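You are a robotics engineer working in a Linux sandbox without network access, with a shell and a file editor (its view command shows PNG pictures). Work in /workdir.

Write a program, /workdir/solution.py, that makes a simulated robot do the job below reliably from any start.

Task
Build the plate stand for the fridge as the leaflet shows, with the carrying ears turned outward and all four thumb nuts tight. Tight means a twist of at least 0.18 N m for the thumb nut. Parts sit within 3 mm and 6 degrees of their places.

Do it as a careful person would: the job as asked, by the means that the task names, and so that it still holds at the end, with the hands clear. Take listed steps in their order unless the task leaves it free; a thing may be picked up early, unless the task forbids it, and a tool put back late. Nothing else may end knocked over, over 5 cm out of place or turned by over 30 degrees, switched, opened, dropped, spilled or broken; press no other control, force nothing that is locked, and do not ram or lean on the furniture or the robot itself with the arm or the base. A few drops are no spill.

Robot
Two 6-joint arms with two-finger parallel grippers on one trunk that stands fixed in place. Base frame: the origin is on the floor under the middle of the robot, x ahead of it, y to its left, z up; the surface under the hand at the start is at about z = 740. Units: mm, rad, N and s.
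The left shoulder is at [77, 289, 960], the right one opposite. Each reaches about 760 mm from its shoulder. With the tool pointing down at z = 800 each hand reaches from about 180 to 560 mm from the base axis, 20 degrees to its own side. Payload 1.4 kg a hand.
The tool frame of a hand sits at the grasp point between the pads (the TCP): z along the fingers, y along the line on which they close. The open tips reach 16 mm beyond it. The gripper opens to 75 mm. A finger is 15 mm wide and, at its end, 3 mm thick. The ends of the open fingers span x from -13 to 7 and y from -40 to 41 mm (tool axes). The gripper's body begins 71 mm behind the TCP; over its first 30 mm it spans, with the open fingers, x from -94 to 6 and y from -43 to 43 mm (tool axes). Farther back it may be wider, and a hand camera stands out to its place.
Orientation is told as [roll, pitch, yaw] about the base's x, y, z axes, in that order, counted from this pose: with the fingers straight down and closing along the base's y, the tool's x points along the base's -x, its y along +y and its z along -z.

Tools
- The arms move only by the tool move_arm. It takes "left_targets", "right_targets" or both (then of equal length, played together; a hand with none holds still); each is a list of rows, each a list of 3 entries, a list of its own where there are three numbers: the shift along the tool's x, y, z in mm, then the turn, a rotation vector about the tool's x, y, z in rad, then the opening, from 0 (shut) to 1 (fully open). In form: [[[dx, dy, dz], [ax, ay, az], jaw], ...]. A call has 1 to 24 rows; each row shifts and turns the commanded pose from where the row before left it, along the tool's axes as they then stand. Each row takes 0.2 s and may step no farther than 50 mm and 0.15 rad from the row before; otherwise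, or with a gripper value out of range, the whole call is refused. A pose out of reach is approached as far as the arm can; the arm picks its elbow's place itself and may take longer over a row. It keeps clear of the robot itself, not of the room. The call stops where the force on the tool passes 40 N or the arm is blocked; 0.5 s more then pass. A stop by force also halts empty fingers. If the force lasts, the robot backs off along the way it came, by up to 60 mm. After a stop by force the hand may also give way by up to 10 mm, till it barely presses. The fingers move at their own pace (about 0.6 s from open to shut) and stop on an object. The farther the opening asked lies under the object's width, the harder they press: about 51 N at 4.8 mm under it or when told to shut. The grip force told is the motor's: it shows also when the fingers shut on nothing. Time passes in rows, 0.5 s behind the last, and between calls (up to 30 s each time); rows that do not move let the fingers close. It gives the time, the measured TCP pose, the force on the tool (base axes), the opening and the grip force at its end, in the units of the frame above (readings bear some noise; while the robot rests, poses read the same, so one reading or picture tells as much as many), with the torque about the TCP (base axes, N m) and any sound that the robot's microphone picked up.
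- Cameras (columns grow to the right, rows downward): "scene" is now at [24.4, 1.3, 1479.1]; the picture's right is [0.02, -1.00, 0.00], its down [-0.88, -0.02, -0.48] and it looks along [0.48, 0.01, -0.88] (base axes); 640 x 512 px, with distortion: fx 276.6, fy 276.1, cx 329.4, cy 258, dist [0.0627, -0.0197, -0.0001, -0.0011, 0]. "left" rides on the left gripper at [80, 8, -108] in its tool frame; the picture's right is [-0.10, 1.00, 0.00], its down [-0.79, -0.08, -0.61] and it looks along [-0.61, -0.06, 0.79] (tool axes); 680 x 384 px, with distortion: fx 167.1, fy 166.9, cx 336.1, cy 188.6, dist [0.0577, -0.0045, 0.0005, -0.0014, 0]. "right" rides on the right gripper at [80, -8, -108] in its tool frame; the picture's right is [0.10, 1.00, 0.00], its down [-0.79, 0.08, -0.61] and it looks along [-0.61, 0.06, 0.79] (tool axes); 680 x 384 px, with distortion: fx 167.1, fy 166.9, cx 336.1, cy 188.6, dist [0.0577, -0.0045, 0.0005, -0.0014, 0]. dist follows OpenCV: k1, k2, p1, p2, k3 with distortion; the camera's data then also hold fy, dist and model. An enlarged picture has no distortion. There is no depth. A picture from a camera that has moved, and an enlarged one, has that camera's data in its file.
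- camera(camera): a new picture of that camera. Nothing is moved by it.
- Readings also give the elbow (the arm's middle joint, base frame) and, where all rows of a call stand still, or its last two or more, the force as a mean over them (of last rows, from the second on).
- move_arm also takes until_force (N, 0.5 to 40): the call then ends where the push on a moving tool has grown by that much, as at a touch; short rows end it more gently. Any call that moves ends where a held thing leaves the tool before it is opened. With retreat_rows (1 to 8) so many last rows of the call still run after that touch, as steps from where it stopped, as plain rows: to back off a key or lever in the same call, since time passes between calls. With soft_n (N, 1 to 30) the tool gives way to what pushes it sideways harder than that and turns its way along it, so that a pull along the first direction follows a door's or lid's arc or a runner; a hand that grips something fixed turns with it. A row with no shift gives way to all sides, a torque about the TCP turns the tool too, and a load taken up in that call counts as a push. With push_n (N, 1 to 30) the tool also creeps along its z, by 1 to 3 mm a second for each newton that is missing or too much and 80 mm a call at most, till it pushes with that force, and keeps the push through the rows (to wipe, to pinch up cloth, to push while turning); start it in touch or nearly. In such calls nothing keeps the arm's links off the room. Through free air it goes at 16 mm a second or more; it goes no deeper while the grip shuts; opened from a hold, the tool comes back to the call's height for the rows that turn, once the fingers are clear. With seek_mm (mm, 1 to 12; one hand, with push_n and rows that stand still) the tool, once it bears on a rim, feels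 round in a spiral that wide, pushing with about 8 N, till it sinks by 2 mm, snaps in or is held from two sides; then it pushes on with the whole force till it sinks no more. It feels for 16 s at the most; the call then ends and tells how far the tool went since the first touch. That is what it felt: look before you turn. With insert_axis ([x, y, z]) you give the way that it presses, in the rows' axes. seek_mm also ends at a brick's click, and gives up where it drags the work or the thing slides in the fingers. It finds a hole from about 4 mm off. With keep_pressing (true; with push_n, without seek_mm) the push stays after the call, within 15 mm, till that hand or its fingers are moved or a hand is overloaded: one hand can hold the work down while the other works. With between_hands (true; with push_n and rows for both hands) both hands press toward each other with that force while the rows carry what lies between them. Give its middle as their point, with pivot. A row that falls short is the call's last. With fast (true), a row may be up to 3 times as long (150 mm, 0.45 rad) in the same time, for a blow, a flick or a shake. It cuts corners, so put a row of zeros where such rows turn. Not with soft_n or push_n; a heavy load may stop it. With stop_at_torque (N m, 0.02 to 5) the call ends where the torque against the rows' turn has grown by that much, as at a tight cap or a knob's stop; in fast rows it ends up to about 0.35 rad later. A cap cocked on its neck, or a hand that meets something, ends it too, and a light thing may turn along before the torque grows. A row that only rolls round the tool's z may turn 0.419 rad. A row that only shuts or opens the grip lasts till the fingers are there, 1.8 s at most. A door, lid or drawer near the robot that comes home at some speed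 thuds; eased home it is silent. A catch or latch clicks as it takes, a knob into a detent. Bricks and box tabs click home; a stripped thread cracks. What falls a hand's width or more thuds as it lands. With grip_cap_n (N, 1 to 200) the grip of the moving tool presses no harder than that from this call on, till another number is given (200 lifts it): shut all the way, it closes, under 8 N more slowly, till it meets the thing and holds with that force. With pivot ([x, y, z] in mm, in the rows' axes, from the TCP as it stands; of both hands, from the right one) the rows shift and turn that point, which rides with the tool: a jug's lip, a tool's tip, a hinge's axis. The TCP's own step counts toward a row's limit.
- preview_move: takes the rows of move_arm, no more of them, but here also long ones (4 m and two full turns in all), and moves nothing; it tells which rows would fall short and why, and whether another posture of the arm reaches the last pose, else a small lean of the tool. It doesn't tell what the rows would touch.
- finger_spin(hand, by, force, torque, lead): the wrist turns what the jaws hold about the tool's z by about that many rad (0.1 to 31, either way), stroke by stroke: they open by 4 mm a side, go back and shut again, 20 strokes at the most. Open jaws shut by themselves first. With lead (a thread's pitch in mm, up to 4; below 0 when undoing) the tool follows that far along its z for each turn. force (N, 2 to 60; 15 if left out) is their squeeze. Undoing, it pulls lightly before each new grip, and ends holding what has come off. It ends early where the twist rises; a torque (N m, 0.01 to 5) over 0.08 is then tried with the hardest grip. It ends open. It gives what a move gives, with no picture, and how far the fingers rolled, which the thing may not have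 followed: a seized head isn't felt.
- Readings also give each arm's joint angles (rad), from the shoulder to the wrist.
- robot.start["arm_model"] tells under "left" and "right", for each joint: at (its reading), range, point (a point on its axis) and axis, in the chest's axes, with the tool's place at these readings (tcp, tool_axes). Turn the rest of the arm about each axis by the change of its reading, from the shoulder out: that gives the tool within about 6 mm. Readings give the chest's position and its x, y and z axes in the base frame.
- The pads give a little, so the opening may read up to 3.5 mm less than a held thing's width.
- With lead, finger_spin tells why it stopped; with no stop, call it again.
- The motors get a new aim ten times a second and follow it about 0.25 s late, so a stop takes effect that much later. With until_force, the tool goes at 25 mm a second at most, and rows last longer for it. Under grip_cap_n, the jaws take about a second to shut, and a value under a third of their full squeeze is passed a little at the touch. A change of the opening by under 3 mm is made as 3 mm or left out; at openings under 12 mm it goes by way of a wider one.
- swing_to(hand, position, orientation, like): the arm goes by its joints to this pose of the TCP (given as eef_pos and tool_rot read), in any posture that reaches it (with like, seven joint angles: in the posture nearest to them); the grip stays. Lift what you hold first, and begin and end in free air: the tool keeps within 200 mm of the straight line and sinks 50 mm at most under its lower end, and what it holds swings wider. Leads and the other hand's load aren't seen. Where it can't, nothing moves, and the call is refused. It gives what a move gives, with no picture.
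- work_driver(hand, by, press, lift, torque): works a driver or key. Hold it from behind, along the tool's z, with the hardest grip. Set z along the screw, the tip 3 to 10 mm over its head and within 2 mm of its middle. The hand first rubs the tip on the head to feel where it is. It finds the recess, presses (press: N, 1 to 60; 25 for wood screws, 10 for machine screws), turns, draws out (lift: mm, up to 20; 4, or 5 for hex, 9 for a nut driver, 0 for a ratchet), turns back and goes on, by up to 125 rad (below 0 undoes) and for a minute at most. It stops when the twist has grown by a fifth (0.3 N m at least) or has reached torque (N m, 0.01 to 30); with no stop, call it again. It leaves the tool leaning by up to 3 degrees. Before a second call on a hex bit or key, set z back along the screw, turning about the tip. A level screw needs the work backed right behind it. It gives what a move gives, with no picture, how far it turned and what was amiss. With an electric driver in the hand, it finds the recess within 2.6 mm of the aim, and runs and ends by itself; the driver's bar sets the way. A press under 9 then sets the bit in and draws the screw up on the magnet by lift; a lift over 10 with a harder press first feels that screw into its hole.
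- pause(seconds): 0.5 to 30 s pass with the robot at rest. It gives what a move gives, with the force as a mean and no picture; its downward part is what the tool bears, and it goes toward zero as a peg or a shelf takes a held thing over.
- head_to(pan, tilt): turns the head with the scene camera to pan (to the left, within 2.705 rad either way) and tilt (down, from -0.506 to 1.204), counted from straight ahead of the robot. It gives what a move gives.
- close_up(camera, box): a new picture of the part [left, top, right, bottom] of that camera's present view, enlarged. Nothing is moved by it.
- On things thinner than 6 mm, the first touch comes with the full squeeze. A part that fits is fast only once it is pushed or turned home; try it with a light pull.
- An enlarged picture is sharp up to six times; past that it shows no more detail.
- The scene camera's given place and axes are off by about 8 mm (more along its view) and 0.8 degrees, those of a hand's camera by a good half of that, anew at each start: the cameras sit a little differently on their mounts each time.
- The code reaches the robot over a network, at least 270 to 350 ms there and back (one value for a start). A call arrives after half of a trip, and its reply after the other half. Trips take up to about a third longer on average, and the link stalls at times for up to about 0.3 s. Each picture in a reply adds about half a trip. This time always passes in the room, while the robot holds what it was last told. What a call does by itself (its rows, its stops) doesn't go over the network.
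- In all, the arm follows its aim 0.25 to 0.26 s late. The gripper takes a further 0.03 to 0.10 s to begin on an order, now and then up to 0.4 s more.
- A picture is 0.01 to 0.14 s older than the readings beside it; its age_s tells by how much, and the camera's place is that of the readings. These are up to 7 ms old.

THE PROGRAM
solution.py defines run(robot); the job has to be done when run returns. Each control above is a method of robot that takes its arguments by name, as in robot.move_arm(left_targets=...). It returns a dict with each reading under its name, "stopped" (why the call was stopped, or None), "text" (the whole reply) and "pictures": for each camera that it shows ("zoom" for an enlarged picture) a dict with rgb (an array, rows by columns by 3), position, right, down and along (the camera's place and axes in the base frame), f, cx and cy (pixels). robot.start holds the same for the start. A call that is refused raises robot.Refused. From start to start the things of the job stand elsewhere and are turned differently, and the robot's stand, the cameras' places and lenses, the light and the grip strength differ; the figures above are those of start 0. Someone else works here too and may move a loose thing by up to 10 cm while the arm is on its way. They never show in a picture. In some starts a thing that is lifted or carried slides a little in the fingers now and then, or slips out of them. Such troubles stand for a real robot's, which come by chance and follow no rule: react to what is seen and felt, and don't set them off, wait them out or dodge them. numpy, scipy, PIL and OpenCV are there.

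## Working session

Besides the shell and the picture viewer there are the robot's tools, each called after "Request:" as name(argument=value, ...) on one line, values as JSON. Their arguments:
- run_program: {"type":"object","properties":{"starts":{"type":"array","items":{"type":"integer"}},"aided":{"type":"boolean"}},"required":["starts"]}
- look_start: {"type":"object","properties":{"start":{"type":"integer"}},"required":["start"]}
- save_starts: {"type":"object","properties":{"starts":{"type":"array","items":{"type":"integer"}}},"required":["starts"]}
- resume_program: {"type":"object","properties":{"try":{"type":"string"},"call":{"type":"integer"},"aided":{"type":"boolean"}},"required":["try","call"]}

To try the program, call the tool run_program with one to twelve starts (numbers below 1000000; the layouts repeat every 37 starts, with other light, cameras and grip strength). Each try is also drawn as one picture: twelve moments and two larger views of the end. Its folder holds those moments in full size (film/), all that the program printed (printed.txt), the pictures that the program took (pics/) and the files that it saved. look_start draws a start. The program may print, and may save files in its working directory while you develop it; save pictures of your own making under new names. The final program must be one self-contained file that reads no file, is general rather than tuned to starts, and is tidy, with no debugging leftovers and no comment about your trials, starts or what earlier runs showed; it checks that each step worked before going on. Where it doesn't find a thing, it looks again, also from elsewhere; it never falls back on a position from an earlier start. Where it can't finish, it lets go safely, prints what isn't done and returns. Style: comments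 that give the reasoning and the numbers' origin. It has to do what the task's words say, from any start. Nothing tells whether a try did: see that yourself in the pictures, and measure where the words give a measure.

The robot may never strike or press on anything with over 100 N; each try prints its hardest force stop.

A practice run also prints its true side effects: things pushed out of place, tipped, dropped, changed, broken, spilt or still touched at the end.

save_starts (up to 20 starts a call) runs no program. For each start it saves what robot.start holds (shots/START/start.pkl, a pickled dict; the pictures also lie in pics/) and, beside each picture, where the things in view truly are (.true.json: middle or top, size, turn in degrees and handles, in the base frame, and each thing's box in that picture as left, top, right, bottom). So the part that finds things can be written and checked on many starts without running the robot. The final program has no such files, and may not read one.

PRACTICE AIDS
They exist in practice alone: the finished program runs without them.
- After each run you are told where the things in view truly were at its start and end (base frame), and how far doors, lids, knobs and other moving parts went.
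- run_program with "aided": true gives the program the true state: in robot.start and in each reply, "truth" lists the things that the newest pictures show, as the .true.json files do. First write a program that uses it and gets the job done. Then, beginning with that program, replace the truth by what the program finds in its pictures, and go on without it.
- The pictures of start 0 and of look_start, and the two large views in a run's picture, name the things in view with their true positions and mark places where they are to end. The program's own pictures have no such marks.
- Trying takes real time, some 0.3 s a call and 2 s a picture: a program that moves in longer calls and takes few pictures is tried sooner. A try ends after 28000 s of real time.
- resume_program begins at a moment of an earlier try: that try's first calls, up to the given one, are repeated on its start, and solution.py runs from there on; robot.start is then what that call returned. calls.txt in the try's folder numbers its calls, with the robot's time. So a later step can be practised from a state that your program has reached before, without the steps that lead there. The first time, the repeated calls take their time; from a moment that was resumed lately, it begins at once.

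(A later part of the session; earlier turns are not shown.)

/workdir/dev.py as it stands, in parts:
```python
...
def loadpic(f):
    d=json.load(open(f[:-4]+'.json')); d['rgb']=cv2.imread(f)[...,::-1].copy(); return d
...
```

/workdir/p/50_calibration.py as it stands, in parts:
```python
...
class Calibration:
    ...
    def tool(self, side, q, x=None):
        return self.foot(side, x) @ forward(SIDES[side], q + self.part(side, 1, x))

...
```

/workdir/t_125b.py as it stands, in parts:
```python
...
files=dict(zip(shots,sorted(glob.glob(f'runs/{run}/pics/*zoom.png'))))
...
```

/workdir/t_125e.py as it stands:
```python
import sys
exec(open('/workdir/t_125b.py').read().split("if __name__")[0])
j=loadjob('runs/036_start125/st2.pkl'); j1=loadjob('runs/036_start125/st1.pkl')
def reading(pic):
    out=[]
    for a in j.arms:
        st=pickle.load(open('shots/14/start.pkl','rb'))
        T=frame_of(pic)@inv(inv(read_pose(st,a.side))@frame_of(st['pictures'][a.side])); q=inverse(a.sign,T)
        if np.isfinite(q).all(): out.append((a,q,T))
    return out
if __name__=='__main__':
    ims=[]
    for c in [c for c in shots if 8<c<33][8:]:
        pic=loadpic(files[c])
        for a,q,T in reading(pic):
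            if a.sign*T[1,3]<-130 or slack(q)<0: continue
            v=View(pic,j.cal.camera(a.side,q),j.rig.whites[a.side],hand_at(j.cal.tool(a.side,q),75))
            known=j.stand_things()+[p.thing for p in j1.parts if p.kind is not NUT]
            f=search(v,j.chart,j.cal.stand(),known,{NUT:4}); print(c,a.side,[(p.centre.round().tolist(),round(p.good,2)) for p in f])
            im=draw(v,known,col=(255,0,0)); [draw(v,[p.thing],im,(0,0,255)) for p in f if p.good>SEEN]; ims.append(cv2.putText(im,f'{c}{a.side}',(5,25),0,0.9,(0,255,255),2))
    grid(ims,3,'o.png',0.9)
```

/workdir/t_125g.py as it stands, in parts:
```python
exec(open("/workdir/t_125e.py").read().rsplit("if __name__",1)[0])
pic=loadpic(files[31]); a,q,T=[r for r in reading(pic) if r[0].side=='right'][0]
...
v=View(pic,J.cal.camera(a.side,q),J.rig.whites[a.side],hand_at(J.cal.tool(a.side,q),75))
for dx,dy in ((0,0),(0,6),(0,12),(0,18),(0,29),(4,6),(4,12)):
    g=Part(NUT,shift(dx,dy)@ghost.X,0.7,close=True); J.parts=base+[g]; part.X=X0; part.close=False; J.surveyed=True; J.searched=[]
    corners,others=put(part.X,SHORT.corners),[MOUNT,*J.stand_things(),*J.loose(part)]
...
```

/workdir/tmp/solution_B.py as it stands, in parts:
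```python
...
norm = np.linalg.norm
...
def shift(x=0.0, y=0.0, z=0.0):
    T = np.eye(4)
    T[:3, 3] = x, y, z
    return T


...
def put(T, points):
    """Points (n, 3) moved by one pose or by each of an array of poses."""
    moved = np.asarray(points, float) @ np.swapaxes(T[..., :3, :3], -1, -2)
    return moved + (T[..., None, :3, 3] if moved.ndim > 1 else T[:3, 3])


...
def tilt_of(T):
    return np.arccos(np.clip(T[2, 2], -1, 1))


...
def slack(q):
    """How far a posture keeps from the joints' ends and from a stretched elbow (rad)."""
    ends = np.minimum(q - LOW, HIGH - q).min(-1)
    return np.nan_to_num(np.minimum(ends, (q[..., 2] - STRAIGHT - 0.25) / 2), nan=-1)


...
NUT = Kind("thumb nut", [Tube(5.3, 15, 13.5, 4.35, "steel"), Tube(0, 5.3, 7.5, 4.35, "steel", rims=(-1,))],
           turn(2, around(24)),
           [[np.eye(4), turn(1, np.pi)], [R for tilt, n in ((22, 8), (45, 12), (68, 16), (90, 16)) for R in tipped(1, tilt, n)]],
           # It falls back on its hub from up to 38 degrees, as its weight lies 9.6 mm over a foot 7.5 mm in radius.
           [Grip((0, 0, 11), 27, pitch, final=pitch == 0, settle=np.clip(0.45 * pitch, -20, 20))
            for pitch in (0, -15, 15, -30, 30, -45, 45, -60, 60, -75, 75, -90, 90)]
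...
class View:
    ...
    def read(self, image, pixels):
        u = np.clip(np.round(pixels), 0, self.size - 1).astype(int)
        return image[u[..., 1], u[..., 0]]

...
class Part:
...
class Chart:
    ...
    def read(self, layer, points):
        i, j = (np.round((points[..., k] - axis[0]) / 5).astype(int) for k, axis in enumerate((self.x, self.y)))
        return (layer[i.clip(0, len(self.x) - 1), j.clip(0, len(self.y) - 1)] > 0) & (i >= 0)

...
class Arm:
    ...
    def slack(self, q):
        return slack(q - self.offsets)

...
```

```bash
cd /workdir && export OMP_NUM_THREADS=1 && cat > t_125h.py <<'EOF'
exec(open("/workdir/t_125e.py").read().rsplit("if __name__",1)[0])
for c in (174,176,210,212,215,219,222,228,234,236,239,243,246,252,270,276,294,300,306):
    pic=loadpic(files[c])
    for a,q,T in reading(pic):
        T=j.cal.tool(a.side,q); e=j.cal.mounts[a.side][:3,3]
        P=np.array([put(T,e+d*np.array([-np.sin(.3),0,np.cos(.3)])) for d in (220,300,400)])
        if slack(q)>0.1: print(c,a.side,P[abs(P[:,2]-745).argmin()].round())
EOF
python t_125h.py; sed -n 1,124p p/50_calibration.py | sed -n 1,100p
```

```text
174 right [ 297. -147.  765.]
176 right [ 300. -150.  746.]
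210 right [ 433. -185.  754.]
212 right [ 195. -314.  740.]
215 right [ 492. -320.  739.]
219 left [492.  -4. 743.]
222 left [338.  -1. 737.]
222 right [340. -39. 735.]
228 right [ 434. -187.  751.]
234 right [ 433. -186.  751.]
236 right [ 197. -315.  740.]
239 right [ 493. -321.  738.]
243 left [493.  -5. 742.]
246 left [341.  -2. 737.]
246 right [343. -40. 736.]
252 right [ 432. -187.  750.]
270 right [ 432. -186.  751.]
276 right [ 432. -186.  752.]
294 right [ 433. -187.  751.]
300 right [ 433. -187.  751.]
306 right [ 431. -186.  751.]
# ------------------------------------------------------------------------------- calibration

class Calibration:
    """A Kalman filter for what the readings get wrong, and for where the stand is.

    The world is the frame in which the table is level at TABLE. Each picture of the stand ties
    one camera to it; the fingertips tie a hand's camera to its tool.
    """

    ARM = {"left": 0, "right": 18}  # each has 6 numbers for its foot, its joints and its camera's mount
    SCENE, STAND = slice(36, 42), slice(42, 45)
    # Spreads: as given for the cameras; the wrist's last joints are off by the most, 2 to 6 degrees.
    SPREAD = 2 * ([4] * 3 + [0.003] * 3 + [0.012, 0.012, 0.012, 0.03, 0.05, 0.05] + [4] * 3 + [0.008] * 3) \
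        + [8] * 3 + [0.014] * 3 + [0] * 3
    PLAY = 0.002  # of a joint, unseen by its motor (rad)

    def __init__(self, mounts, head):
        self.mounts, self.head = mounts, head
        self.x, self.P = np.zeros(45), np.diag(np.square(self.SPREAD))

    def part(self, side, k, x=None):
        start = self.ARM[side] + 6 * k
        return (self.x if x is None else x)[start:start + 6]

    def foot(self, side, x=None):
        shoulder = shift(60, 300 * SIDES[side], 960)
        return shoulder @ twist(self.part(side, 0, x)) @ inv(shoulder)

    def tool(self, side, q, x=None):
        return self.foot(side, x) @ forward(SIDES[side], q + self.part(side, 1, x))

    def camera(self, name, q=None, x=None):
        if name == "scene":
            return self.head @ twist((self.x if x is None else x)[self.SCENE])
        return self.tool(name, q, x) @ self.mounts[name] @ twist(self.part(name, 2, x))

    def stand(self, x=None):
        x, y, yaw = (self.x if x is None else x)[self.STAND]
        return shift(x, y, TABLE) @ turn(2, yaw)

    def move_stand(self, X, mm=200.0):
        """The stand is now thought to be at X, give or take so many mm."""
        self.x[self.STAND] = X[0, 3], X[1, 3], yaw_of(X)
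        self.P[self.STAND, self.STAND] += np.diag(np.square([mm, mm, mm / 130]))

    def update(self, residual, noise, side=None):
        """Moves the estimate so that residual(x) gets small, unless that is unlikely (over 6 sigma)."""
        x = self.x
        for _ in range(2):
            r = residual(x)
            J = np.column_stack([(residual(x + 1e-5 * e) - r) / 1e-5 for e in np.eye(len(x))])
            joints = self.part(side, 1, J.T).T * self.PLAY if side else np.zeros((len(r), 1))
            S = J @ self.P @ J.T + noise + joints @ joints.T
            gain, miss = self.P @ J.T @ np.linalg.inv(S), r + J @ (self.x - x)
            x = self.x - gain @ miss
        if miss @ np.linalg.solve(S, miss) > 36:
            return False
        self.x, self.P = x, self.P - gain @ S @ gain.T
        return True

    def saw_stand(self, name, q, camera, fit):
        """Takes in a fit of the stand that was made with the camera thought to be at `camera`."""
        def residual(x):
            return untwist(inv(fit.frame) @ camera @ inv(self.camera(name, q, x)) @ self.stand(x) @ inv(fit.X) @ fit.frame)

        # Neighbouring edge points share their errors, so a fit is worth about a fifth of what it claims.
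        noise = np.linalg.inv(0.2 * fit.info + np.diag([1e-4] * 3 + [1] * 3)) + np.diag(np.square([0.3] * 3 + [0.001] * 3))
        if name == "scene":
            return self.update(residual, noise)
        start = self.ARM[name] + 6
        self.P[start:start + 6, start:start + 6] += np.eye(6) * 0.0005 ** 2  # the errors drift with the posture
        return self.update(residual, noise, name)

    def saw_fingertips(self, side, pictures, opening):
        """Finds the two open fingertips in pictures of the same box. They are dark in all of them."""
        view = View(pictures[0], self.mounts[side] @ twist(self.part(side, 2)), np.zeros(3))
        light = cv2.GaussianBlur(np.max([p["rgb"].mean(2) / p["rgb"].mean() for p in pictures], axis=0), (0, 0), 0.7)
        grid = np.dstack(np.meshgrid(*map(np.arange, view.size)))
        for y in (1, -1):
            tip = np.array([5.2, y * (opening / 2 + 1), 14.7])  # the rounded corner that the camera sees
            apex, root = view.pixels([tip, (-6, y * (opening / 2 + 4), -20)])
            window = norm(grid - apex, axis=2) < 12 * view.scale(tip)
            dark = window & (light < np.mean(np.percentile(light[window], [8, 70])))
            _, labels, stats, _ = cv2.connectedComponentsWithStats(np.uint8(dark))
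            finger = grid[labels == 1 + stats[1:, 4].argmax()]
            ahead = finger @ unit(apex - root)
            seen = (finger[ahead > ahead.max() - 1.5].mean(0) + unit(apex - root) - view.c) / view.f

            def residual(x):
                local = put(inv(self.mounts[side] @ twist(self.part(side, 2, x))), tip)
                return local[:2] / local[2] - seen

            self.update(residual, np.eye(2) * 0.003 ** 2)


def find_stand_again(view, seated, X, others=()):
    """The stand near pose X, where either the camera is turned from where it is read, or the stand has been shifted."""
    group = [(STAND.body, np.eye(4)), *seated]
    eye, middle = view.camera, put(X, (0, 0, BOARD_TOP))
```

```bash
cd /workdir && export OMP_NUM_THREADS=1 && python - <<'EOF'
s=open('t_125g.py').read()
s=s.replace("for dx,dy in ((0,0),(0,6),(0,12),(0,18),(0,29),(4,6),(4,12)):","G=min((p for p in j.parts if p.kind is NUT),key=lambda p:norm(p.centre-(423,-170,751))); print(np.degrees(tilt_of(ghost.X)))\nfor dx,dy in ((0,0),(0,-8),(0,-16),(0,-24),(5,-8),(5,-16),(5,-24),(9,-16)):").replace("shift(dx,dy)@ghost.X","shift(dx,dy)@G.X")
open('t_125g.py','w').write(s)
EOF
python t_125g.py | tail -9
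```

```text
58.71446850753614
[ 423. -170.  752.] visible 0.72 good 0.95 takeable True
[ 423. -178.  752.] visible 1.00 good 0.96 takeable True
[ 423. -186.  752.] visible 1.00 good 0.96 takeable True
[ 423. -194.  752.] visible 1.00 good 0.96 takeable True
[ 428. -178.  752.] visible 1.00 good 0.96 takeable True
[ 428. -186.  752.] visible 1.00 good 0.96 takeable True
[ 428. -194.  752.] visible 1.00 good 0.96 takeable True
[ 432. -186.  752.] visible 1.00 good 0.96 takeable True
```

```bash
cd /workdir && export OMP_NUM_THREADS=1 && python - <<'EOF'
s=open('t_125g.py').read()
s=s.replace("((0,0),(0,-8),(0,-16),(0,-24),(5,-8),(5,-16),(5,-24),(9,-16))","((0,0),(2,-3),(0,3))").replace("J.parts=base+[g]","J.parts=base+[g,Part(NUT,ghost.X,0.7,close=True)]")
open('t_125i.py','w').write(s)
EOF
python t_125i.py | tail -3; cp p_bak11/80_job.py p/80_job.py; echo OLD; python t_125i.py | tail -3; cp tmp/80_new.py p/80_job.py
```

```text
[ 423. -170.  752.] visible 0.53 good 0.85 takeable False | Trouble -> takeable True [[198.0, -255.0, 753.0], [501.0, -312.0, 762.0], [329.0, -466.0, 753.0], [423.0, -455.0, 751.0]] long 4
[ 425. -173.  752.] visible 0.53 good 0.95 takeable False | Trouble -> takeable True [[198.0, -255.0, 753.0], [501.0, -312.0, 762.0], [329.0, -466.0, 753.0], [423.0, -455.0, 751.0]] long 4
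[ 423. -167.  752.] visible 0.50 good 0.85 takeable False | Trouble -> takeable True [[198.0, -255.0, 753.0], [501.0, -312.0, 762.0], [329.0, -466.0, 753.0], [423.0, -455.0, 751.0]] long 4
OLD
[ 423. -170.  752.] visible 0.53 good 0.85 takeable False | Trouble -> takeable False [[198.0, -255.0, 753.0], [501.0, -312.0, 762.0], [423.0, -170.0, 752.0], [421.0, -199.0, 753.0]] long 4
[ 425. -173.  752.] visible 0.53 good 0.95 takeable False | Trouble -> takeable False [[198.0, -255.0, 753.0], [501.0, -312.0, 762.0], [425.0, -173.0, 752.0], [421.0, -199.0, 753.0]] long 4
[ 423. -167.  752.] visible 0.50 good 0.85 takeable False | Trouble -> takeable False [[198.0, -255.0, 753.0], [501.0, -312.0, 762.0], [423.0, -167.0, 752.0], [421.0, -199.0, 753.0]] long 4
```

```bash
cd /workdir; ls; cat build.sh; diff <(cat p/[1-9]*.py) solution.py | head -80; wc -l solution.py
```

```text
L.sh
__pycache__
a0.txt
a1.txt
build.sh
bundle.py
data.py
dev.py
devmini.py
devrun.py
e1.py
ear.sh
ed.py
exp1.py
exp2.py
exp3.py
exp4.py
exp5.py
exp6.py
exp7.py
kin.py
lay
mat_new0.pkl
mat_new1.pkl
mat_old0.pkl
mat_old1.pkl
mk_sv.py
mont.py
nuts.sh
o.png
o2.png
p
p_bak1
p_bak10
p_bak11
p_bak2
p_bak3
p_bak4
p_bak5
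p_bak6
p_bak7
p_bak8
p_bak9
pics
runs
shots
solution.py
src
start0
surveys.pkl
sv.sh
t_125.py
t_125b.py
t_125c.py
t_125d.py
t_125e.py
t_125f.py
t_125g.py
t_125h.py
t_125i.py
t_25.py
t_25b.py
t_28.py
t_a.py
t_bar.py
t_base.py
t_base2.py
t_base3.py
t_begin.py
t_bundle.py
t_c27.py
t_cal.py
t_cal2.py
t_chart.py
t_col.py
t_col2.py
t_dims.py
t_e2.py
t_e68.py
t_ear.py
t_ear2.py
t_empty.py
t_end.py
t_err.py
t_fa.py
t_far.py
t_far2.py
t_far3.py
t_fing.py
t_fing2.py
t_first.py
t_flow.py
t_fr.py
t_goal.py
t_grip.py
t_h13.py
t_h21.py
t_hold0.py
t_load.py
t_maps.py
t_mat.py
t_mat2.py
t_n14.py
t_n7.py
t_n76.py
t_n77.py
t_n8.py
t_nd.py
t_nd2.py
t_nd3.py
t_nd4.py
t_np.py
t_nut2.py
t_nutcol.py
t_nuts.py
t_nutview.py
t_park.py
t_pitch.py
t_pl.py
t_pl2.py
t_plan.py
t_prev.py
t_prev2.py
t_prev3.py
t_prev4.py
t_prev5.py
t_prev6.py
t_prof.py
t_s17.py
t_s18.py
t_sh2.py
t_sh3.py
t_sh4.py
t_sh5.py
t_shove.py
t_side.py
t_sl2.py
t_sleeve.py
t_smoke.py
t_st23.py
t_st24.py
t_stand.py
t_survey.py
t_sv2.py
t_sv3.py
t_tilt.py
t_v21.py
t_wh.py
tab.py
tmp
wrap.py
#!/bin/sh
cd /workdir; cat p/[1-9]*.py "$@" > ${OUT:-solution.py}
2554,2555d2553
<                 # What seems to hem it in may be a false sighting; a real thing shows again in the next survey.
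<                 self.parts = [p for p in self.parts if p.kind is kind or norm(p.centre - part.centre) > kind.size + 30]
2880,2881d2877
<             # Calibrating moves the head camera's sightings by a centimetre or so; only new ones match a hand's pictures.
<             self.persist(self.survey)
2898 solution.py
```

```bash
cd /workdir; cat p/80_job.py; cat devmini.py 2>/dev/null || cat p/devmini.py
```

```text
# --------------------------------------------------------------------------------------- job

PITCH = 1.25  # of the rods' M8 thread
RUN_DOWN = 38.5  # from the thread's start, a nut needs six turns to get to its ear (rad)
TIGHT = 0.18  # as the task asks (N m)
TWIST_DOUBT = 0.1  # by how much friction and noise can make a twist read too high
NUT_OPEN = 38.0  # the jaws' opening between strokes
OFF_NUT = 24.0  # raised by this much from a nut, the fingertips are 1 cm over the rod's end
STRIKE = 0.3  # what a sighting loses in sureness for each closer look that doesn't bear it out
BY_PLATE = PLATE.hi[0] + 72  # nearer than this, the mounting plate may hide a part from the head and from a hand that takes it
HOVER = 5.0  # a part is lined up this far over the rod's end
STAND_POINTS = np.array([(1.12 * x, 1.65 * y, 0) for x, y in RODS] + [(x, y, ROD_TOP) for x, y in RODS])


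def park_pose(arm):
    """Up and to the side, out of the head camera's view of the table."""
    return shift(330, 400 * arm.sign, 1170) @ turn(2, 0.3 * arm.sign) @ turn(1, -1.1) @ DOWN


class Job:
    def __init__(self, robot):
        self.rig = Rig(robot)
        self.cal, self.arms = self.rig.cal, self.rig.arms
        self.chart = None
        self.parts = []  # the loose ones
        self.seated = []  # (kind, pose in the stand's frame)
        self.lined_up = None  # (arm, kind, place) while a part is over its rods
        self.started, self.to_turn = None, 0.0  # the place of a nut that isn't tight yet, and how far it has to go
        self.failed = []  # where a tool was to take a part or to put it in, when that came to nothing
        self.ghosts = []  # where a part seemed to be, but wasn't on a closer look
        self.homes = {}  # for each kind, round what point its parts lay at first
        self.searched = []  # the places at which a hand's camera has looked for missing parts
        self.surveyed = False  # whether nothing has been taken away since the head camera's last look

    # ---- what is where

    @property
    def group(self):
        return [(STAND.body, np.eye(4))] + [(kind.body, Y) for kind, Y in self.seated]

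    @property
    def wanted(self):
        """How many parts of each kind must lie about."""
        gone = [kind for kind, _ in self.seated] + [arm.part.kind for arm in self.arms if arm.part]
        return {kind: count - gone.count(kind) for kind, count in KIT.items()}

    def stand_things(self):
        return [(body, self.cal.stand() @ Y) for body, Y in self.group]

    def loose(self, without=None):
        return [part.thing for part in self.parts if part is not without]

    def room(self, arm=None, without=None):
        other = arm and self.rig.other(arm)
        things = self.stand_things() + self.loose(without) + (self.in_hand(other) if arm else [])
        return Room(self.chart, things, other, failed=self.failed)

    def in_hand(self, arm):
        return [(arm.part.kind.body, arm.pose @ inv(arm.hold))] if arm.part else []

    def take_in_stand(self, name, q, view, fit):
        if not self.cal.saw_stand(name, q, view.camera, fit):
            self.cal.move_stand(fit.X)
            self.cal.saw_stand(name, q, view.camera, fit)

    def survey(self):
        """Parks the arms and finds the stand and the loose parts with the head camera."""
        for arm in self.arms:
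            self.park(arm)
        picture = self.rig.overview()
        view = self.rig.scene_view(picture)
        fit = view.fit(self.group, self.cal.stand(), LEVEL, others=self.loose()) if self.chart else None
        if fit is None or fit.good < SURE:
            fit = max(filter(None, (fit, find_stand(view, self.group[1:]))), key=lambda f: f.good)
            if fit.good < LIKELY:
                raise Trouble("the base isn't to be seen")
            self.cal.move_stand(fit.X)
        self.take_in_stand("scene", None, view, fit)
        view = self.rig.scene_view(picture)
        self.chart = Chart(view, self.stand_things() + self.loose())
        more = {kind: count + (count > 0) * sum(g.kind is kind for g in self.ghosts) for kind, count in self.wanted.items()}
        found = search(view, self.chart, self.cal.stand(), self.stand_things(), more)
        for part in found:
            part.good -= STRIKE * sum(map(part.is_near, self.ghosts))
        # What a hand's camera has seen is known better.
        close = [part for part in self.parts if part.close]
        found = [part for part in found if not any(map(part.is_near, close))]
        missed = [part for part in self.parts if not any(map(part.is_near, close + found))]
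        for part in missed:
            # One that no longer shows is doubtful, unless the stand hides it now.
            if view.hidden(put(part.X, part.kind.corners), self.stand_things(), 3).mean() < 0.3:
                part.good = min(part.good, LIKELY) - 0.02
        self.keep(close + found + missed)
        self.chart, self.surveyed = Chart(view, self.stand_things() + self.loose()), True

    def keep(self, parts):
        """Takes the surest so many of each kind for the loose parts."""
        parts = sorted((p for p in parts if p.good > DOUBTFUL), key=lambda p: (not p.close, -p.good))
        self.parts = [part for kind, count in self.wanted.items() for part in [p for p in parts if p.kind is kind][:count]]
        for kind in {part.kind for part in self.parts} - self.homes.keys():
            self.homes[kind] = np.median([p.centre for p in self.parts if p.kind is kind], axis=0)

    def outlooks(self, target, distances):
        """All (arm, tool pose, camera's place) from which a hand's camera has a point in view."""
        room = self.room()
        return [(arm, T, put(T, self.cal.mounts[arm.side][:3, 3]))
                for arm in self.arms for distance in distances for T in viewpoints(room, arm, target, distance)[1]]

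    def look_closer(self, kind, target):
        """Finds the parts of a kind round a point anew, with a hand's camera from as nearly above as it can get."""
        square = np.array([(x, y, 0) for x in (-1, 0, 1) for y in (-1, 0, 1)])
        screens = self.stand_things() + [p.thing for p in self.parts if norm(p.centre - target) > 20]

        def cost(option):
            arm, T, eye = option
            return np.arccos(unit(eye - target)[2]) + norm(eye - target) / 400 + angle_between(T, park_pose(arm)) / 8 \
                + 3 * np.mean(hidden(eye, target + 15 * square, screens, 3) | hidden(eye, target + 50 * square, [MOUNT], 3))

        options = self.outlooks(target, (220, 300, 400))
        if not options:
            return
        arm, T, _ = min(options, key=cost)
        self.go(arm, T, FULL)
        view = self.rig.look(arm, target + 110 * square, 200)
        for part in (p for p in self.parts if p.kind is kind):
            corners, others = put(part.X, kind.corners), [MOUNT, *self.stand_things(), *self.loose(part)]
            if np.mean(view.inside(view.pixels(corners)) & ~view.hidden(corners, others + view.screens, 3)) > 0.6:
                X, good = find_again(view, part, others, thorough=True)
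                if good > SEEN:
                    part.X, part.good, part.close = X, max(good, part.good), True
                elif not part.close:
                    part.good -= STRIKE
                    self.ghosts.append(part)
        known = [p for p in self.parts if p.kind is not kind or p.close or p.good > SURE]
        lacking = self.wanted[kind] - sum(p.kind is kind for p in known)
        found = search(view, self.chart, self.cal.stand(), self.stand_things() + [p.thing for p in known], {kind: lacking})
        found = [Part(kind, p.X, p.good, close=True) for p in found if p.good > SEEN and not any(map(p.is_near, known))]
        self.keep(found + [p for p in self.parts if not any(map(p.is_near, found))])

    def is_unchecked(self, part):
        return not part.close and not any(norm(part.centre - place) < 20 for place in self.searched)

    def check(self, part):
        self.searched.append(part.centre)
        self.look_closer(part.kind, part.centre)

    def hunt(self, kind):
        """Looks closer at the table, piece by piece, till a part of a kind shows that way. False if none does.

        First come the place where such parts lay, and what the stand and the mounting plate hide from the head.
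        """
        targets = np.array([(x, y, TABLE) for x in (200, 345, 495, 660) for y in np.arange(-480, 481, 160)])
        home = self.homes.get(kind, self.cal.stand()[:3, 3])
        likely = np.array([self.cal.stand()[:3, 3] + (120, 0, 0), home, (170, home[1], TABLE)])
        known = [part for part in self.parts if part.close]
        for target in targets[norm(targets[:, None] - likely, axis=2).min(1).argsort()]:
            if not any(norm(target - place) < 5 for place in self.searched):
                self.searched.append(target)
                self.look_closer(kind, target)
                if any(part.close and part not in known for part in self.parts):
                    return True
        return False

    def take_stock(self):
        """Before the stand comes near: finds what the head camera doesn't show well, and frees what lies by the plate."""
        for kind, count in self.wanted.items():
            for part in [p for p in self.parts if p.kind is kind and (p.good < LIKELY or p.centre[0] < BY_PLATE)]:
                if part in self.parts and not part.close:
                    self.look_closer(kind, part.centre)
            while sum(p.kind is kind and p.good >= LIKELY for p in self.parts) < count and self.hunt(kind):
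                pass
            self.searched = []
        for _ in range(3):
            caught = [p for p in self.parts if p.close and p.centre[0] < BY_PLATE
                      and not can_take(Room(self.chart, []), self.arms, p)]
            if not any(map(self.shove, caught)):
                break

    def see_stand(self, arm, view=None, also=()):
        """The stand's pose as a hand's camera sees it now."""
        view = view or self.rig.look(arm, put(self.cal.stand(), STAND_POINTS))
        others = [*also, *self.in_hand(arm), *hand_at(self.rig.other(arm).pose, self.rig.other(arm).opening)]
        fit = find_stand_again(view, self.group[1:], self.cal.stand(), others)
        if fit.good < LIKELY:
            raise Trouble("the base isn't where it was")
        # The parts in it have play, so the last word goes to its board and rods, if enough of them shows.
        whole = fit.X
        others += [(body, whole @ Y) for body, Y in self.group[1:]]
        fit = view.fit(self.group[:1], whole, (3, 3, 3, 0.01, 0.01, 0.01), others=others, widths=(3, 2, 2))
        if fit.count < 30:
            return whole
        self.take_in_stand(arm.side, arm.read, view, fit)
        moved = self.cal.camera(arm.side, arm.read) @ inv(view.camera)
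        fit = view.fit(self.group[:1], fit.X, (1, 1, 1, 0.002, 0.002, 0.002), inv(moved) @ self.cal.stand(),
                       others=others, widths=(2, 2))
        view.move(moved)
        return moved @ fit.X

    def see_part(self, arm, part):
        """Finds a loose part, and those next to it, anew in a hand's camera."""
        reach = part.centre + np.clip(0.7 * part.kind.size, 30, 45) * np.vstack([np.eye(3), -np.eye(3)])
        view = self.rig.look(arm, np.vstack([put(part.X, part.kind.corners), reach]), 120)
        near = [p for p in self.parts if p is not part and norm(p.centre - part.centre) < 70]
        for p in near:
            X, good = find_again(view, p, [MOUNT, *self.stand_things(), *self.loose(p)], thorough=False)
            if good > SURE:
                p.X, p.close = X, False
        others = self.stand_things() + self.loose(part)
        X, good = find_again(view, part, [MOUNT, *others], thorough=True)
        if good < SEEN:
            # It may lie farther off than that looks.
            for found in search(view, self.chart, self.cal.stand(), others, {part.kind: 1}):
                if found.good > good and not any(found.is_near(p) for p in self.parts if p is not part):
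                    X, good = found.X, found.good
        if good < (SEEN if part.kind is NUT else LIKELY):
            self.parts.remove(part)
            self.ghosts.append(part)
            raise Trouble(f"the {part.kind.name} isn't where it was")
        part.X, part.close = X, True

    def see_hold(self, arm):
        """Measures how a part sits in the fingers."""
        self.check_hold(arm)
        kind, tool = arm.part.kind, arm.pose
        view = self.rig.look(arm, put(tool @ inv(arm.hold), kind.corners), 130)
        fit = find_held(view, kind, tool, arm.hold)
        if kind is NUT and 0 < fit.good < SURE:
            # How a nut is tilted is easy to mistake while it lies on the table.
            other, grip = max(((find_held(view, kind, tool, grip.held), grip) for grip in kind.grips),
                              key=lambda o: o[0].explained)
            if other.good > max(fit.good + 0.2, SURE):
                arm.grip, arm.hold = grip, inv(other.X) @ tool
                raise Trouble("the nut sits otherwise than it was meant to")
        arm.hold = inv(fit.X) @ tool
        return fit

    def holds(self, arm, askew=0.0):
        # The pads give, so a held thing may read up to 3.5 mm thin.
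        return -4.5 < arm.opening - arm.grip.width < 3 + askew

    def check_hold(self, arm, askew=0.0):
        if not self.holds(arm, askew):
            name, arm.part = arm.part.kind.name, None
            raise Trouble(f"the {name} isn't in the hand as it should be")

    # ---- moves

    def go(self, arm, T, opening=None):
        """Takes a hand to T by a free way, once the other one is out of the way."""
        other = self.rig.other(arm)
        if other.jaw > 0 or other.part:
            self.park(other)
        self.travel(arm, T, opening)

    def travel(self, arm, T, opening=None):
        self.rig.get_in_step(arm)
        if opening is not None:
            arm.jaw = min(opening, FULL)
        goal = arm.solve(T)
        postures = None if np.isnan(goal).any() else self.room(arm).route(arm, goal)
        if postures is None:
            raise Trouble(f"the {arm.side} hand has no free way")
        arm.way_out = None
        self.rig.follow({arm: arm.sweep(postures)}, free=True)
        arm.way_out = T

    def park(self, arm):
        if norm((arm.pose - park_pose(arm))[:3, 3]) < 40:
            return
        if self.chart:
            return self.travel(arm, park_pose(arm))
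        # Nothing is known of the room yet. A hand may start next to a wall, so it first swings inward;
        # or over the rods, so it then rises, tipping outward to stay in reach.
        self.rig.get_in_step(arm)
        inward = np.r_[max(arm.q[0], -0.2), arm.q[1:]]
        T = arm.frames(inward)[3]
        raised = shift(*T[:3, 3] + (30, 0, 50)) @ turn(1, -0.4) @ shift(*-T[:3, 3]) @ T
        postures = [q for q in (inward, arm.solve(raised), arm.solve(park_pose(arm))) if np.isfinite(q).all()]
< truncated lines 279-642 >
...kind in (SHORT, LONG, NUT):
                # It bears on the rod's end. That tells its distance from the camera better than its size does.
                ray = holes[0] - (inv(stand) @ self.cal.camera(arm.side, arm.read))[:3, 3]
                amend = ray * np.clip(holes[0, 2] - top, -2, 5) / min(ray[2], -0.6 * norm(ray))
            self.straight(arm, over(entry + HOVER + 8), 8)
            self.see_hold(arm)
        else:
            raise Trouble(f"the {kind.name} doesn't go on")
        if kind is NUT:
            self.has_seated(kind, Y)
            arm.part = None
            return self.screw(arm, arm.pose @ inv(arm.hold))
        self.lower(arm, plan, over(0), Y)

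    def lower(self, arm, plan, home, Y):
        """Takes a part that is on its rods down to its place Y, where the tool is at `home`, and lets go."""
        part, hold, height = arm.part, arm.hold, np.inf
        before = plan["before"] @ inv(plan["tool"]) @ shift(z=plan["drop"]) @ home
        for attempt in range(3):
            if attempt:
                # It hangs on its rods: the hand goes back to it the way it left.
                self.parts.append(Part(part.kind, self.cal.stand() @ shift(z=height) @ Y))
                try:
                    self.go(arm, before, arm.grip.width + 9)
                finally:
                    self.parts.pop()
                self.approach(arm, shift(z=max(height, plan["drop"])) @ home)
                self.rig.set_jaws({arm: 0})
                self.has_taken(arm, part, arm.grip.as_held(hold), arm.pose)
                arm.way_out = shift(z=plan["clear"]) @ home
            # A sleeve's chamfer leads it over the rod's shoulder; a flat part has to feel its way.
            T, caught = shift(z=max(plan["drop"] - 3, min(SHOULDER - Y[2, 3], height) - 6)) @ home, False
            for radius in (1.2, 2.0, 3.0) * (len(part.kind.holes) > 1 or attempt > 0):
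                self.feel_down(arm, T @ inv(arm.hold), radius)
                caught = (arm.pose - T)[2, 3] > 4.5
                if not caught:
                    break
            if caught and (T - home)[2, 3] > plan["drop"] + 20:
                # A push of some 20 N may still do it; going on all the way would force it.
                self.straight(arm, shift(z=-15) @ T, 5)
                if (arm.pose - T)[2, 3] > -3:
                    raise Trouble(f"the {part.kind.name} catches on a rod's shoulder")
            self.straight(arm, shift(z=plan["drop"] - 1) @ home, 10)
            self.let_go(arm, before)
            height = self.height_in_stand(arm, part.kind, Y)
            if height is None:
                raise Trouble(f"the {part.kind.name} isn't in its place")
            # The camera tells a height to 2.5 mm.
            if height < 2.5 + attempt:
                return self.has_seated(part.kind, Y)
        raise Trouble(f"the {part.kind.name} is stuck on its way down")

    def has_seated(self, kind, Y):
        self.seated.append((kind, Y))
        self.lined_up, self.searched = None, []
        if kind is NUT:
            self.started, self.to_turn = Y, RUN_DOWN

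    def see_seat(self, arm, kind, Y):
        """How high over its place a hand's camera shows a part from where it is; None if it isn't there."""
        X = self.see_stand(arm, also=[(kind.body, self.cal.stand() @ Y)]) @ Y
        view = self.rig.look(arm, put(X, kind.corners), 130)
        # It may also have caught on the boss or on the rod's shoulder.
        for caught in (0, (BOSS_TOP if kind is RING else SHOULDER) - Y[2, 3]):
            fit = view.fit([(kind.body, np.eye(4))], shift(z=caught) @ X, (1, 1, 3, 0.01, 0.01, 0.01),
                           others=self.stand_things(), widths=(8, 6, 4, 3, 2, 2))
            # Besides its play on the rod, a part seems up to 4 mm off along the line of sight.
            off = kind.centre(fit.X) - kind.centre(X)
            if fit.count > 40 and fit.good > (SURE if caught else LIKELY) and norm(off[:2]) < 5.5 and off[2] > -5:
                return off[2]
        return None

    def height_in_stand(self, arm, kind, Y, look_here=True):
        """Looks for a part at its place; if it doesn't show, then also from the three sides that show most of it."""
        self.cal.move_stand(self.cal.stand(), 1)
        height = self.see_seat(arm, kind, Y) if look_here else None
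        if height is not None:
            return height
        X, things = self.cal.stand() @ Y, self.stand_things()
        self.parts.append(Part(kind, X))
        try:
            lookers, poses, eyes = zip(*self.outlooks(kind.centre(X), (220, 280, 340)))
            eyes = np.array(eyes)
            shown = np.array([np.mean(~hidden(eye, put(X, kind.corners), things, -0.5)) for eye in eyes])
            # From straight above, a part's height doesn't show. Near by and with the same hand is best.
            shown -= 0.5 * unit(eyes - kind.centre(X))[:, 2] ** 4 + norm(eyes - kind.centre(X), axis=1) / 1000
            shown -= [0.1 * (looker is not arm) for looker in lookers]
            for _ in range(3):
                k = shown.argmax()
                self.go(lookers[k], poses[k], FULL)
                height = self.see_seat(lookers[k], kind, Y)
                if height is not None:
                    break
                shown -= ramp(norm(eyes - eyes[k], axis=1), 200, 0)
            return height
        finally:
            self.parts.pop()

    # ---- nuts

    def see_nut(self, arm, X):
        """The nut between the fingers anew; it stays upright and turned as X is."""
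        view = self.rig.look(arm, put(X, NUT.corners), 130)
        fit = find_held(view, NUT, arm.pose, inv(X) @ arm.pose)
        if fit.good < LIKELY or abs(arm.opening - NUT.grips[0].width) > 4.5:
            raise Trouble("the fingers have lost the nut")
        return shift(*(NUT.centre(fit.X) - NUT.centre(X))) @ X

    def turn_nut(self, arm, X, at, start, end, squeeze):
        """Goes back from an angle to the start with open jaws, grips the nut at X, and turns it clockwise to the end."""
        path, jaws = [], []
        if start != at:
            back = rolling(arm, X, at, start, 0.42)
            path, jaws = [arm.q, *back, back[-1], back[-1]], [NUT_OPEN] * (len(back) + 2)
        # Leading it down by half a millimetre more for each rad makes the thread catch.
        forth = rolling(arm, X, start, end, 0.33, (PITCH / (2 * np.pi) + 0.5) * (end - start))
        self.rig.follow({arm: np.vstack([*path, forth])}, jaws=jaws + [0], fast=True, grip_cap_n=squeeze)

    def tighten(self, arm, X, at, start):
        """Turns on with the full grip in small steps; tells the greatest twist, and the angle reached.

        On a tight nut the pads slip at 0.1 to 0.6 N m, by where they are on its twelve flats,
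        so the steps go on for a good flat. Each adds 0.15 N m at most.
        """
        most = 0.0
        for _ in range(13):
            self.turn_nut(arm, X, at, start, start + 0.05, 200)
            at = start = start + 0.05
            most = max(most, arm.torque - TWIST_DOUBT)
            if most > 1.5 * TIGHT:
                break
        return most, at

    def screw(self, arm, X):
        """Runs the nut at X, which the fingers are on, down its rod and tightens it."""
        X = upright(X)
        arm.way_out = shift(z=OFF_NUT) @ X @ NUT.grips[0].held
        (first, last), at, start, most = stroke(arm, X), 0.0, 0.0, 0.0
        for attempt in range(6):
            while self.to_turn > 0:
                # So light a grip just slips when the nut gets home.
                self.turn_nut(arm, X, at, start, last, 10)
                self.to_turn -= last - start
                X, at, start = self.see_nut(arm, X), last, first
            reached, at = self.tighten(arm, X, at, max(first, (first + last) / 2 - 0.35))
            height = (inv(self.see_stand(arm) @ self.started) @ X)[2, 3]
            most = max(most, reached)
            # A twist that only just passes is tried for twice more.
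            if most > TIGHT * (1.25 if attempt < 2 else 1):
                break
            self.to_turn, start = max(4.0, (height - 2) * 2 * np.pi / PITCH), first
        self.rig.set_jaws({arm: NUT_OPEN})
        arm.way_out = shift(z=OFF_NUT) @ arm.pose
        self.straight(arm, arm.way_out, 12)
        # The camera tells a nut's height to 2.5 mm.
        if most < TIGHT or height > 4:
            raise Trouble("a nut doesn't get tight on its ear")
        self.started, self.searched = None, []
        print(f"A thumb nut is tight, with a twist of {most:.2f} N m or more.")

    def screw_anew(self):
        """Takes hold of the nut that has been started, if it is still on its rod, and goes on with it."""
        Y, grip = self.started, NUT.grips[0]
        rest = [(kind, place) for kind, place in self.seated if place is not Y]
        things = [(STAND.body, self.cal.stand())] + [(kind.body, self.cal.stand() @ place) for kind, place in rest]
        ways = {arm: fits(Room(self.chart, things + self.loose()), arm, NUT, self.cal.stand(), Y, [grip]) for arm in self.arms}
        arm = min(ways, key=lambda arm: ways[arm].cost[0])
        if np.isinf(ways[arm].cost[0]):
            raise Trouble("no hand gets at a nut that isn't tight")
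        X = ways[arm][0]["part"]
        self.go(arm, shift(z=OFF_NUT + 6) @ X @ grip.held, NUT_OPEN)
        X = shift(z=3) @ self.see_stand(arm) @ inv(self.cal.stand()) @ X
        fit = find_in_air(self.rig.look(arm, put(X, NUT.corners), 130), NUT, X, [])
        if fit.good < SEEN:
            self.seated, self.started = rest, None
            raise Trouble("a nut has come off its rod")
        X = shift(*(NUT.centre(fit.X) - NUT.centre(X))) @ X
        self.approach(arm, X @ grip.held)
        self.rig.set_jaws({arm: 0}, 10)
        self.screw(arm, X)

    # ---- the whole

    def open_places(self, kind, places):
        """Those of a step's places that are still empty."""
        return [place for place in places
                if not any(k is kind and norm(kind.centre(Y) - kind.centre(place)) < 5 for k, Y in self.seated)]

    def back_out(self):
        """Takes the hands straight out of whatever they are in; only a well held part comes along."""
        for arm in self.arms:
            if arm.part and not self.holds(arm):
                arm.part = None
            if not arm.part and arm.jaw == 0:
                self.rig.set_jaws({arm: max(arm.opening, arm.grip.width if arm.grip else 0) + 10})
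            if arm.way_out is not None and apart(arm.way_out, arm.pose) > 10:
                T, arm.way_out = arm.way_out, None
                self.straight(arm, T, 10)

    def recover(self):
        """After a step has gone wrong: looks at the table anew and empties the hands."""
        self.back_out()
        self.survey()
        for arm in self.arms:
            if arm.part:
                self.lined_up = None
                self.empty(arm)
        if self.lined_up:
            # A part that has slipped out over its rod may have slid into its place.
            (arm, kind, Y), self.lined_up = self.lined_up, None
            height = 0.0 if kind is NUT else self.height_in_stand(arm, kind, Y, look_here=False)
            if height is not None and height < 4:
                self.has_seated(kind, Y)
                self.survey()
            elif height is not None:
                # It hangs at the rod's end, from where it can be lifted off like any loose part.
                self.keep([Part(kind, shift(z=height) @ self.cal.stand() @ Y, close=True), *self.parts])

    def persist(self, step, *arguments):
        """Does a step, anew after each setback."""
        for attempt in range(10):
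            try:
                if attempt:
                    self.recover()
                return step(*arguments)
            except SETBACKS as setback:
                print(f"Setback: {setback}.")
                last = setback
        raise last

    def assemble(self):
        for kind, places in STEPS:
            if self.open_places(kind, places) and kind in (RING, BAR, NUT):
                self.persist(self.survey)
            # Enough for each part to need two stops, a search and its way cleared.
            for _ in range(8 * len(places) + 20):
                if not self.open_places(kind, places) and self.started is None:
                    break
                self.persist(self.advance, kind, places)
            else:
                raise Trouble(f"the {kind.name} gets no nearer to its place")

    def build(self):
        try:
            self.persist(self.begin)
            for arm in self.arms:
                self.persist(self.calibrate, arm)
            # Calibrating moves the head camera's sightings by a centimetre or so; only new ones match a hand's pictures.
            self.persist(self.survey)
            self.persist(self.take_stock)
            self.assemble()
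            self.persist(self.survey)
        except SETBACKS as setback:
            self.give_up(setback)
        else:
            print("The plate stand is built, and its four thumb nuts are tight.")

    def give_up(self, setback):
        """Puts down what is held, takes the hands away, and tells what is left to do."""
        self.lined_up = None
        for step in (self.recover, self.back_out, *(functools.partial(self.park, arm) for arm in self.arms)):
            with contextlib.suppress(*SETBACKS):
                step()
        left = [f"{len(self.open_places(*step))} x {step[0].name}" for step in STEPS if self.open_places(*step)]
        print(f"Not finished, as {setback}. Still to fit: {', '.join(left) or 'nothing'}.",
              "One nut isn't tight." * (self.started is not None))


def run(robot):
    Job(robot).build()


# ======================= diagnostic wrapper
import pickle
class _P(pickle.Pickler):
    def persistent_id(s, o):
        if o is _R[0]: return "robot"
        if isinstance(o, Kind): return o.name
        if isinstance(o, type) and o.__name__ in globals() and o is globals()[o.__name__] and o.__module__ == Job.__module__: return "class " + o.__name__
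_R = [None]; _N = [0]
def _tell(job, what):
    _N[0] += 1
    print(_N[0], what, "t%.0f" % job.rig.state["time"], job.cal.stand()[:3, 3].round(), [(p.kind.name[:2], *map(int, p.centre), int(np.degrees(tilt_of(p.X))), round(p.good, 2), int(p.close)) for p in job.parts if p.kind in (SHORT, NUT) or norm(p.centre - (442, -187, 750)) < 80])
    try:
        with open(f"st{_N[0]}.pkl", "wb") as f: _P(f).dump(job)
    except Exception as e: print("nodump", e)
_ma, _sv = Job.make_available, Job.survey
def _ma2(s, kind):
    _tell(s, "make_available")
    try: return _ma(s, kind)
    except Trouble as t: _tell(s, "stuck"); raise RuntimeError("diagnosed")
def _sv2(s):
    _sv(s); _tell(s, "survey")
    if len(s.seated) >= 5: raise RuntimeError("not reproduced")
Job.make_available, Job.survey = _ma2, _sv2
def run(robot):
    _R[0] = robot; Job(robot).build()
```

```bash
cd /workdir; ./build.sh devmini.py && python3 -c "import solution; print('ok')"; grep -n "Calibrating moves" solution.py
```

```text
ok
2880:            # Calibrating moves the head camera's sightings by a centimetre or so; only new ones match a hand's pictures.
```

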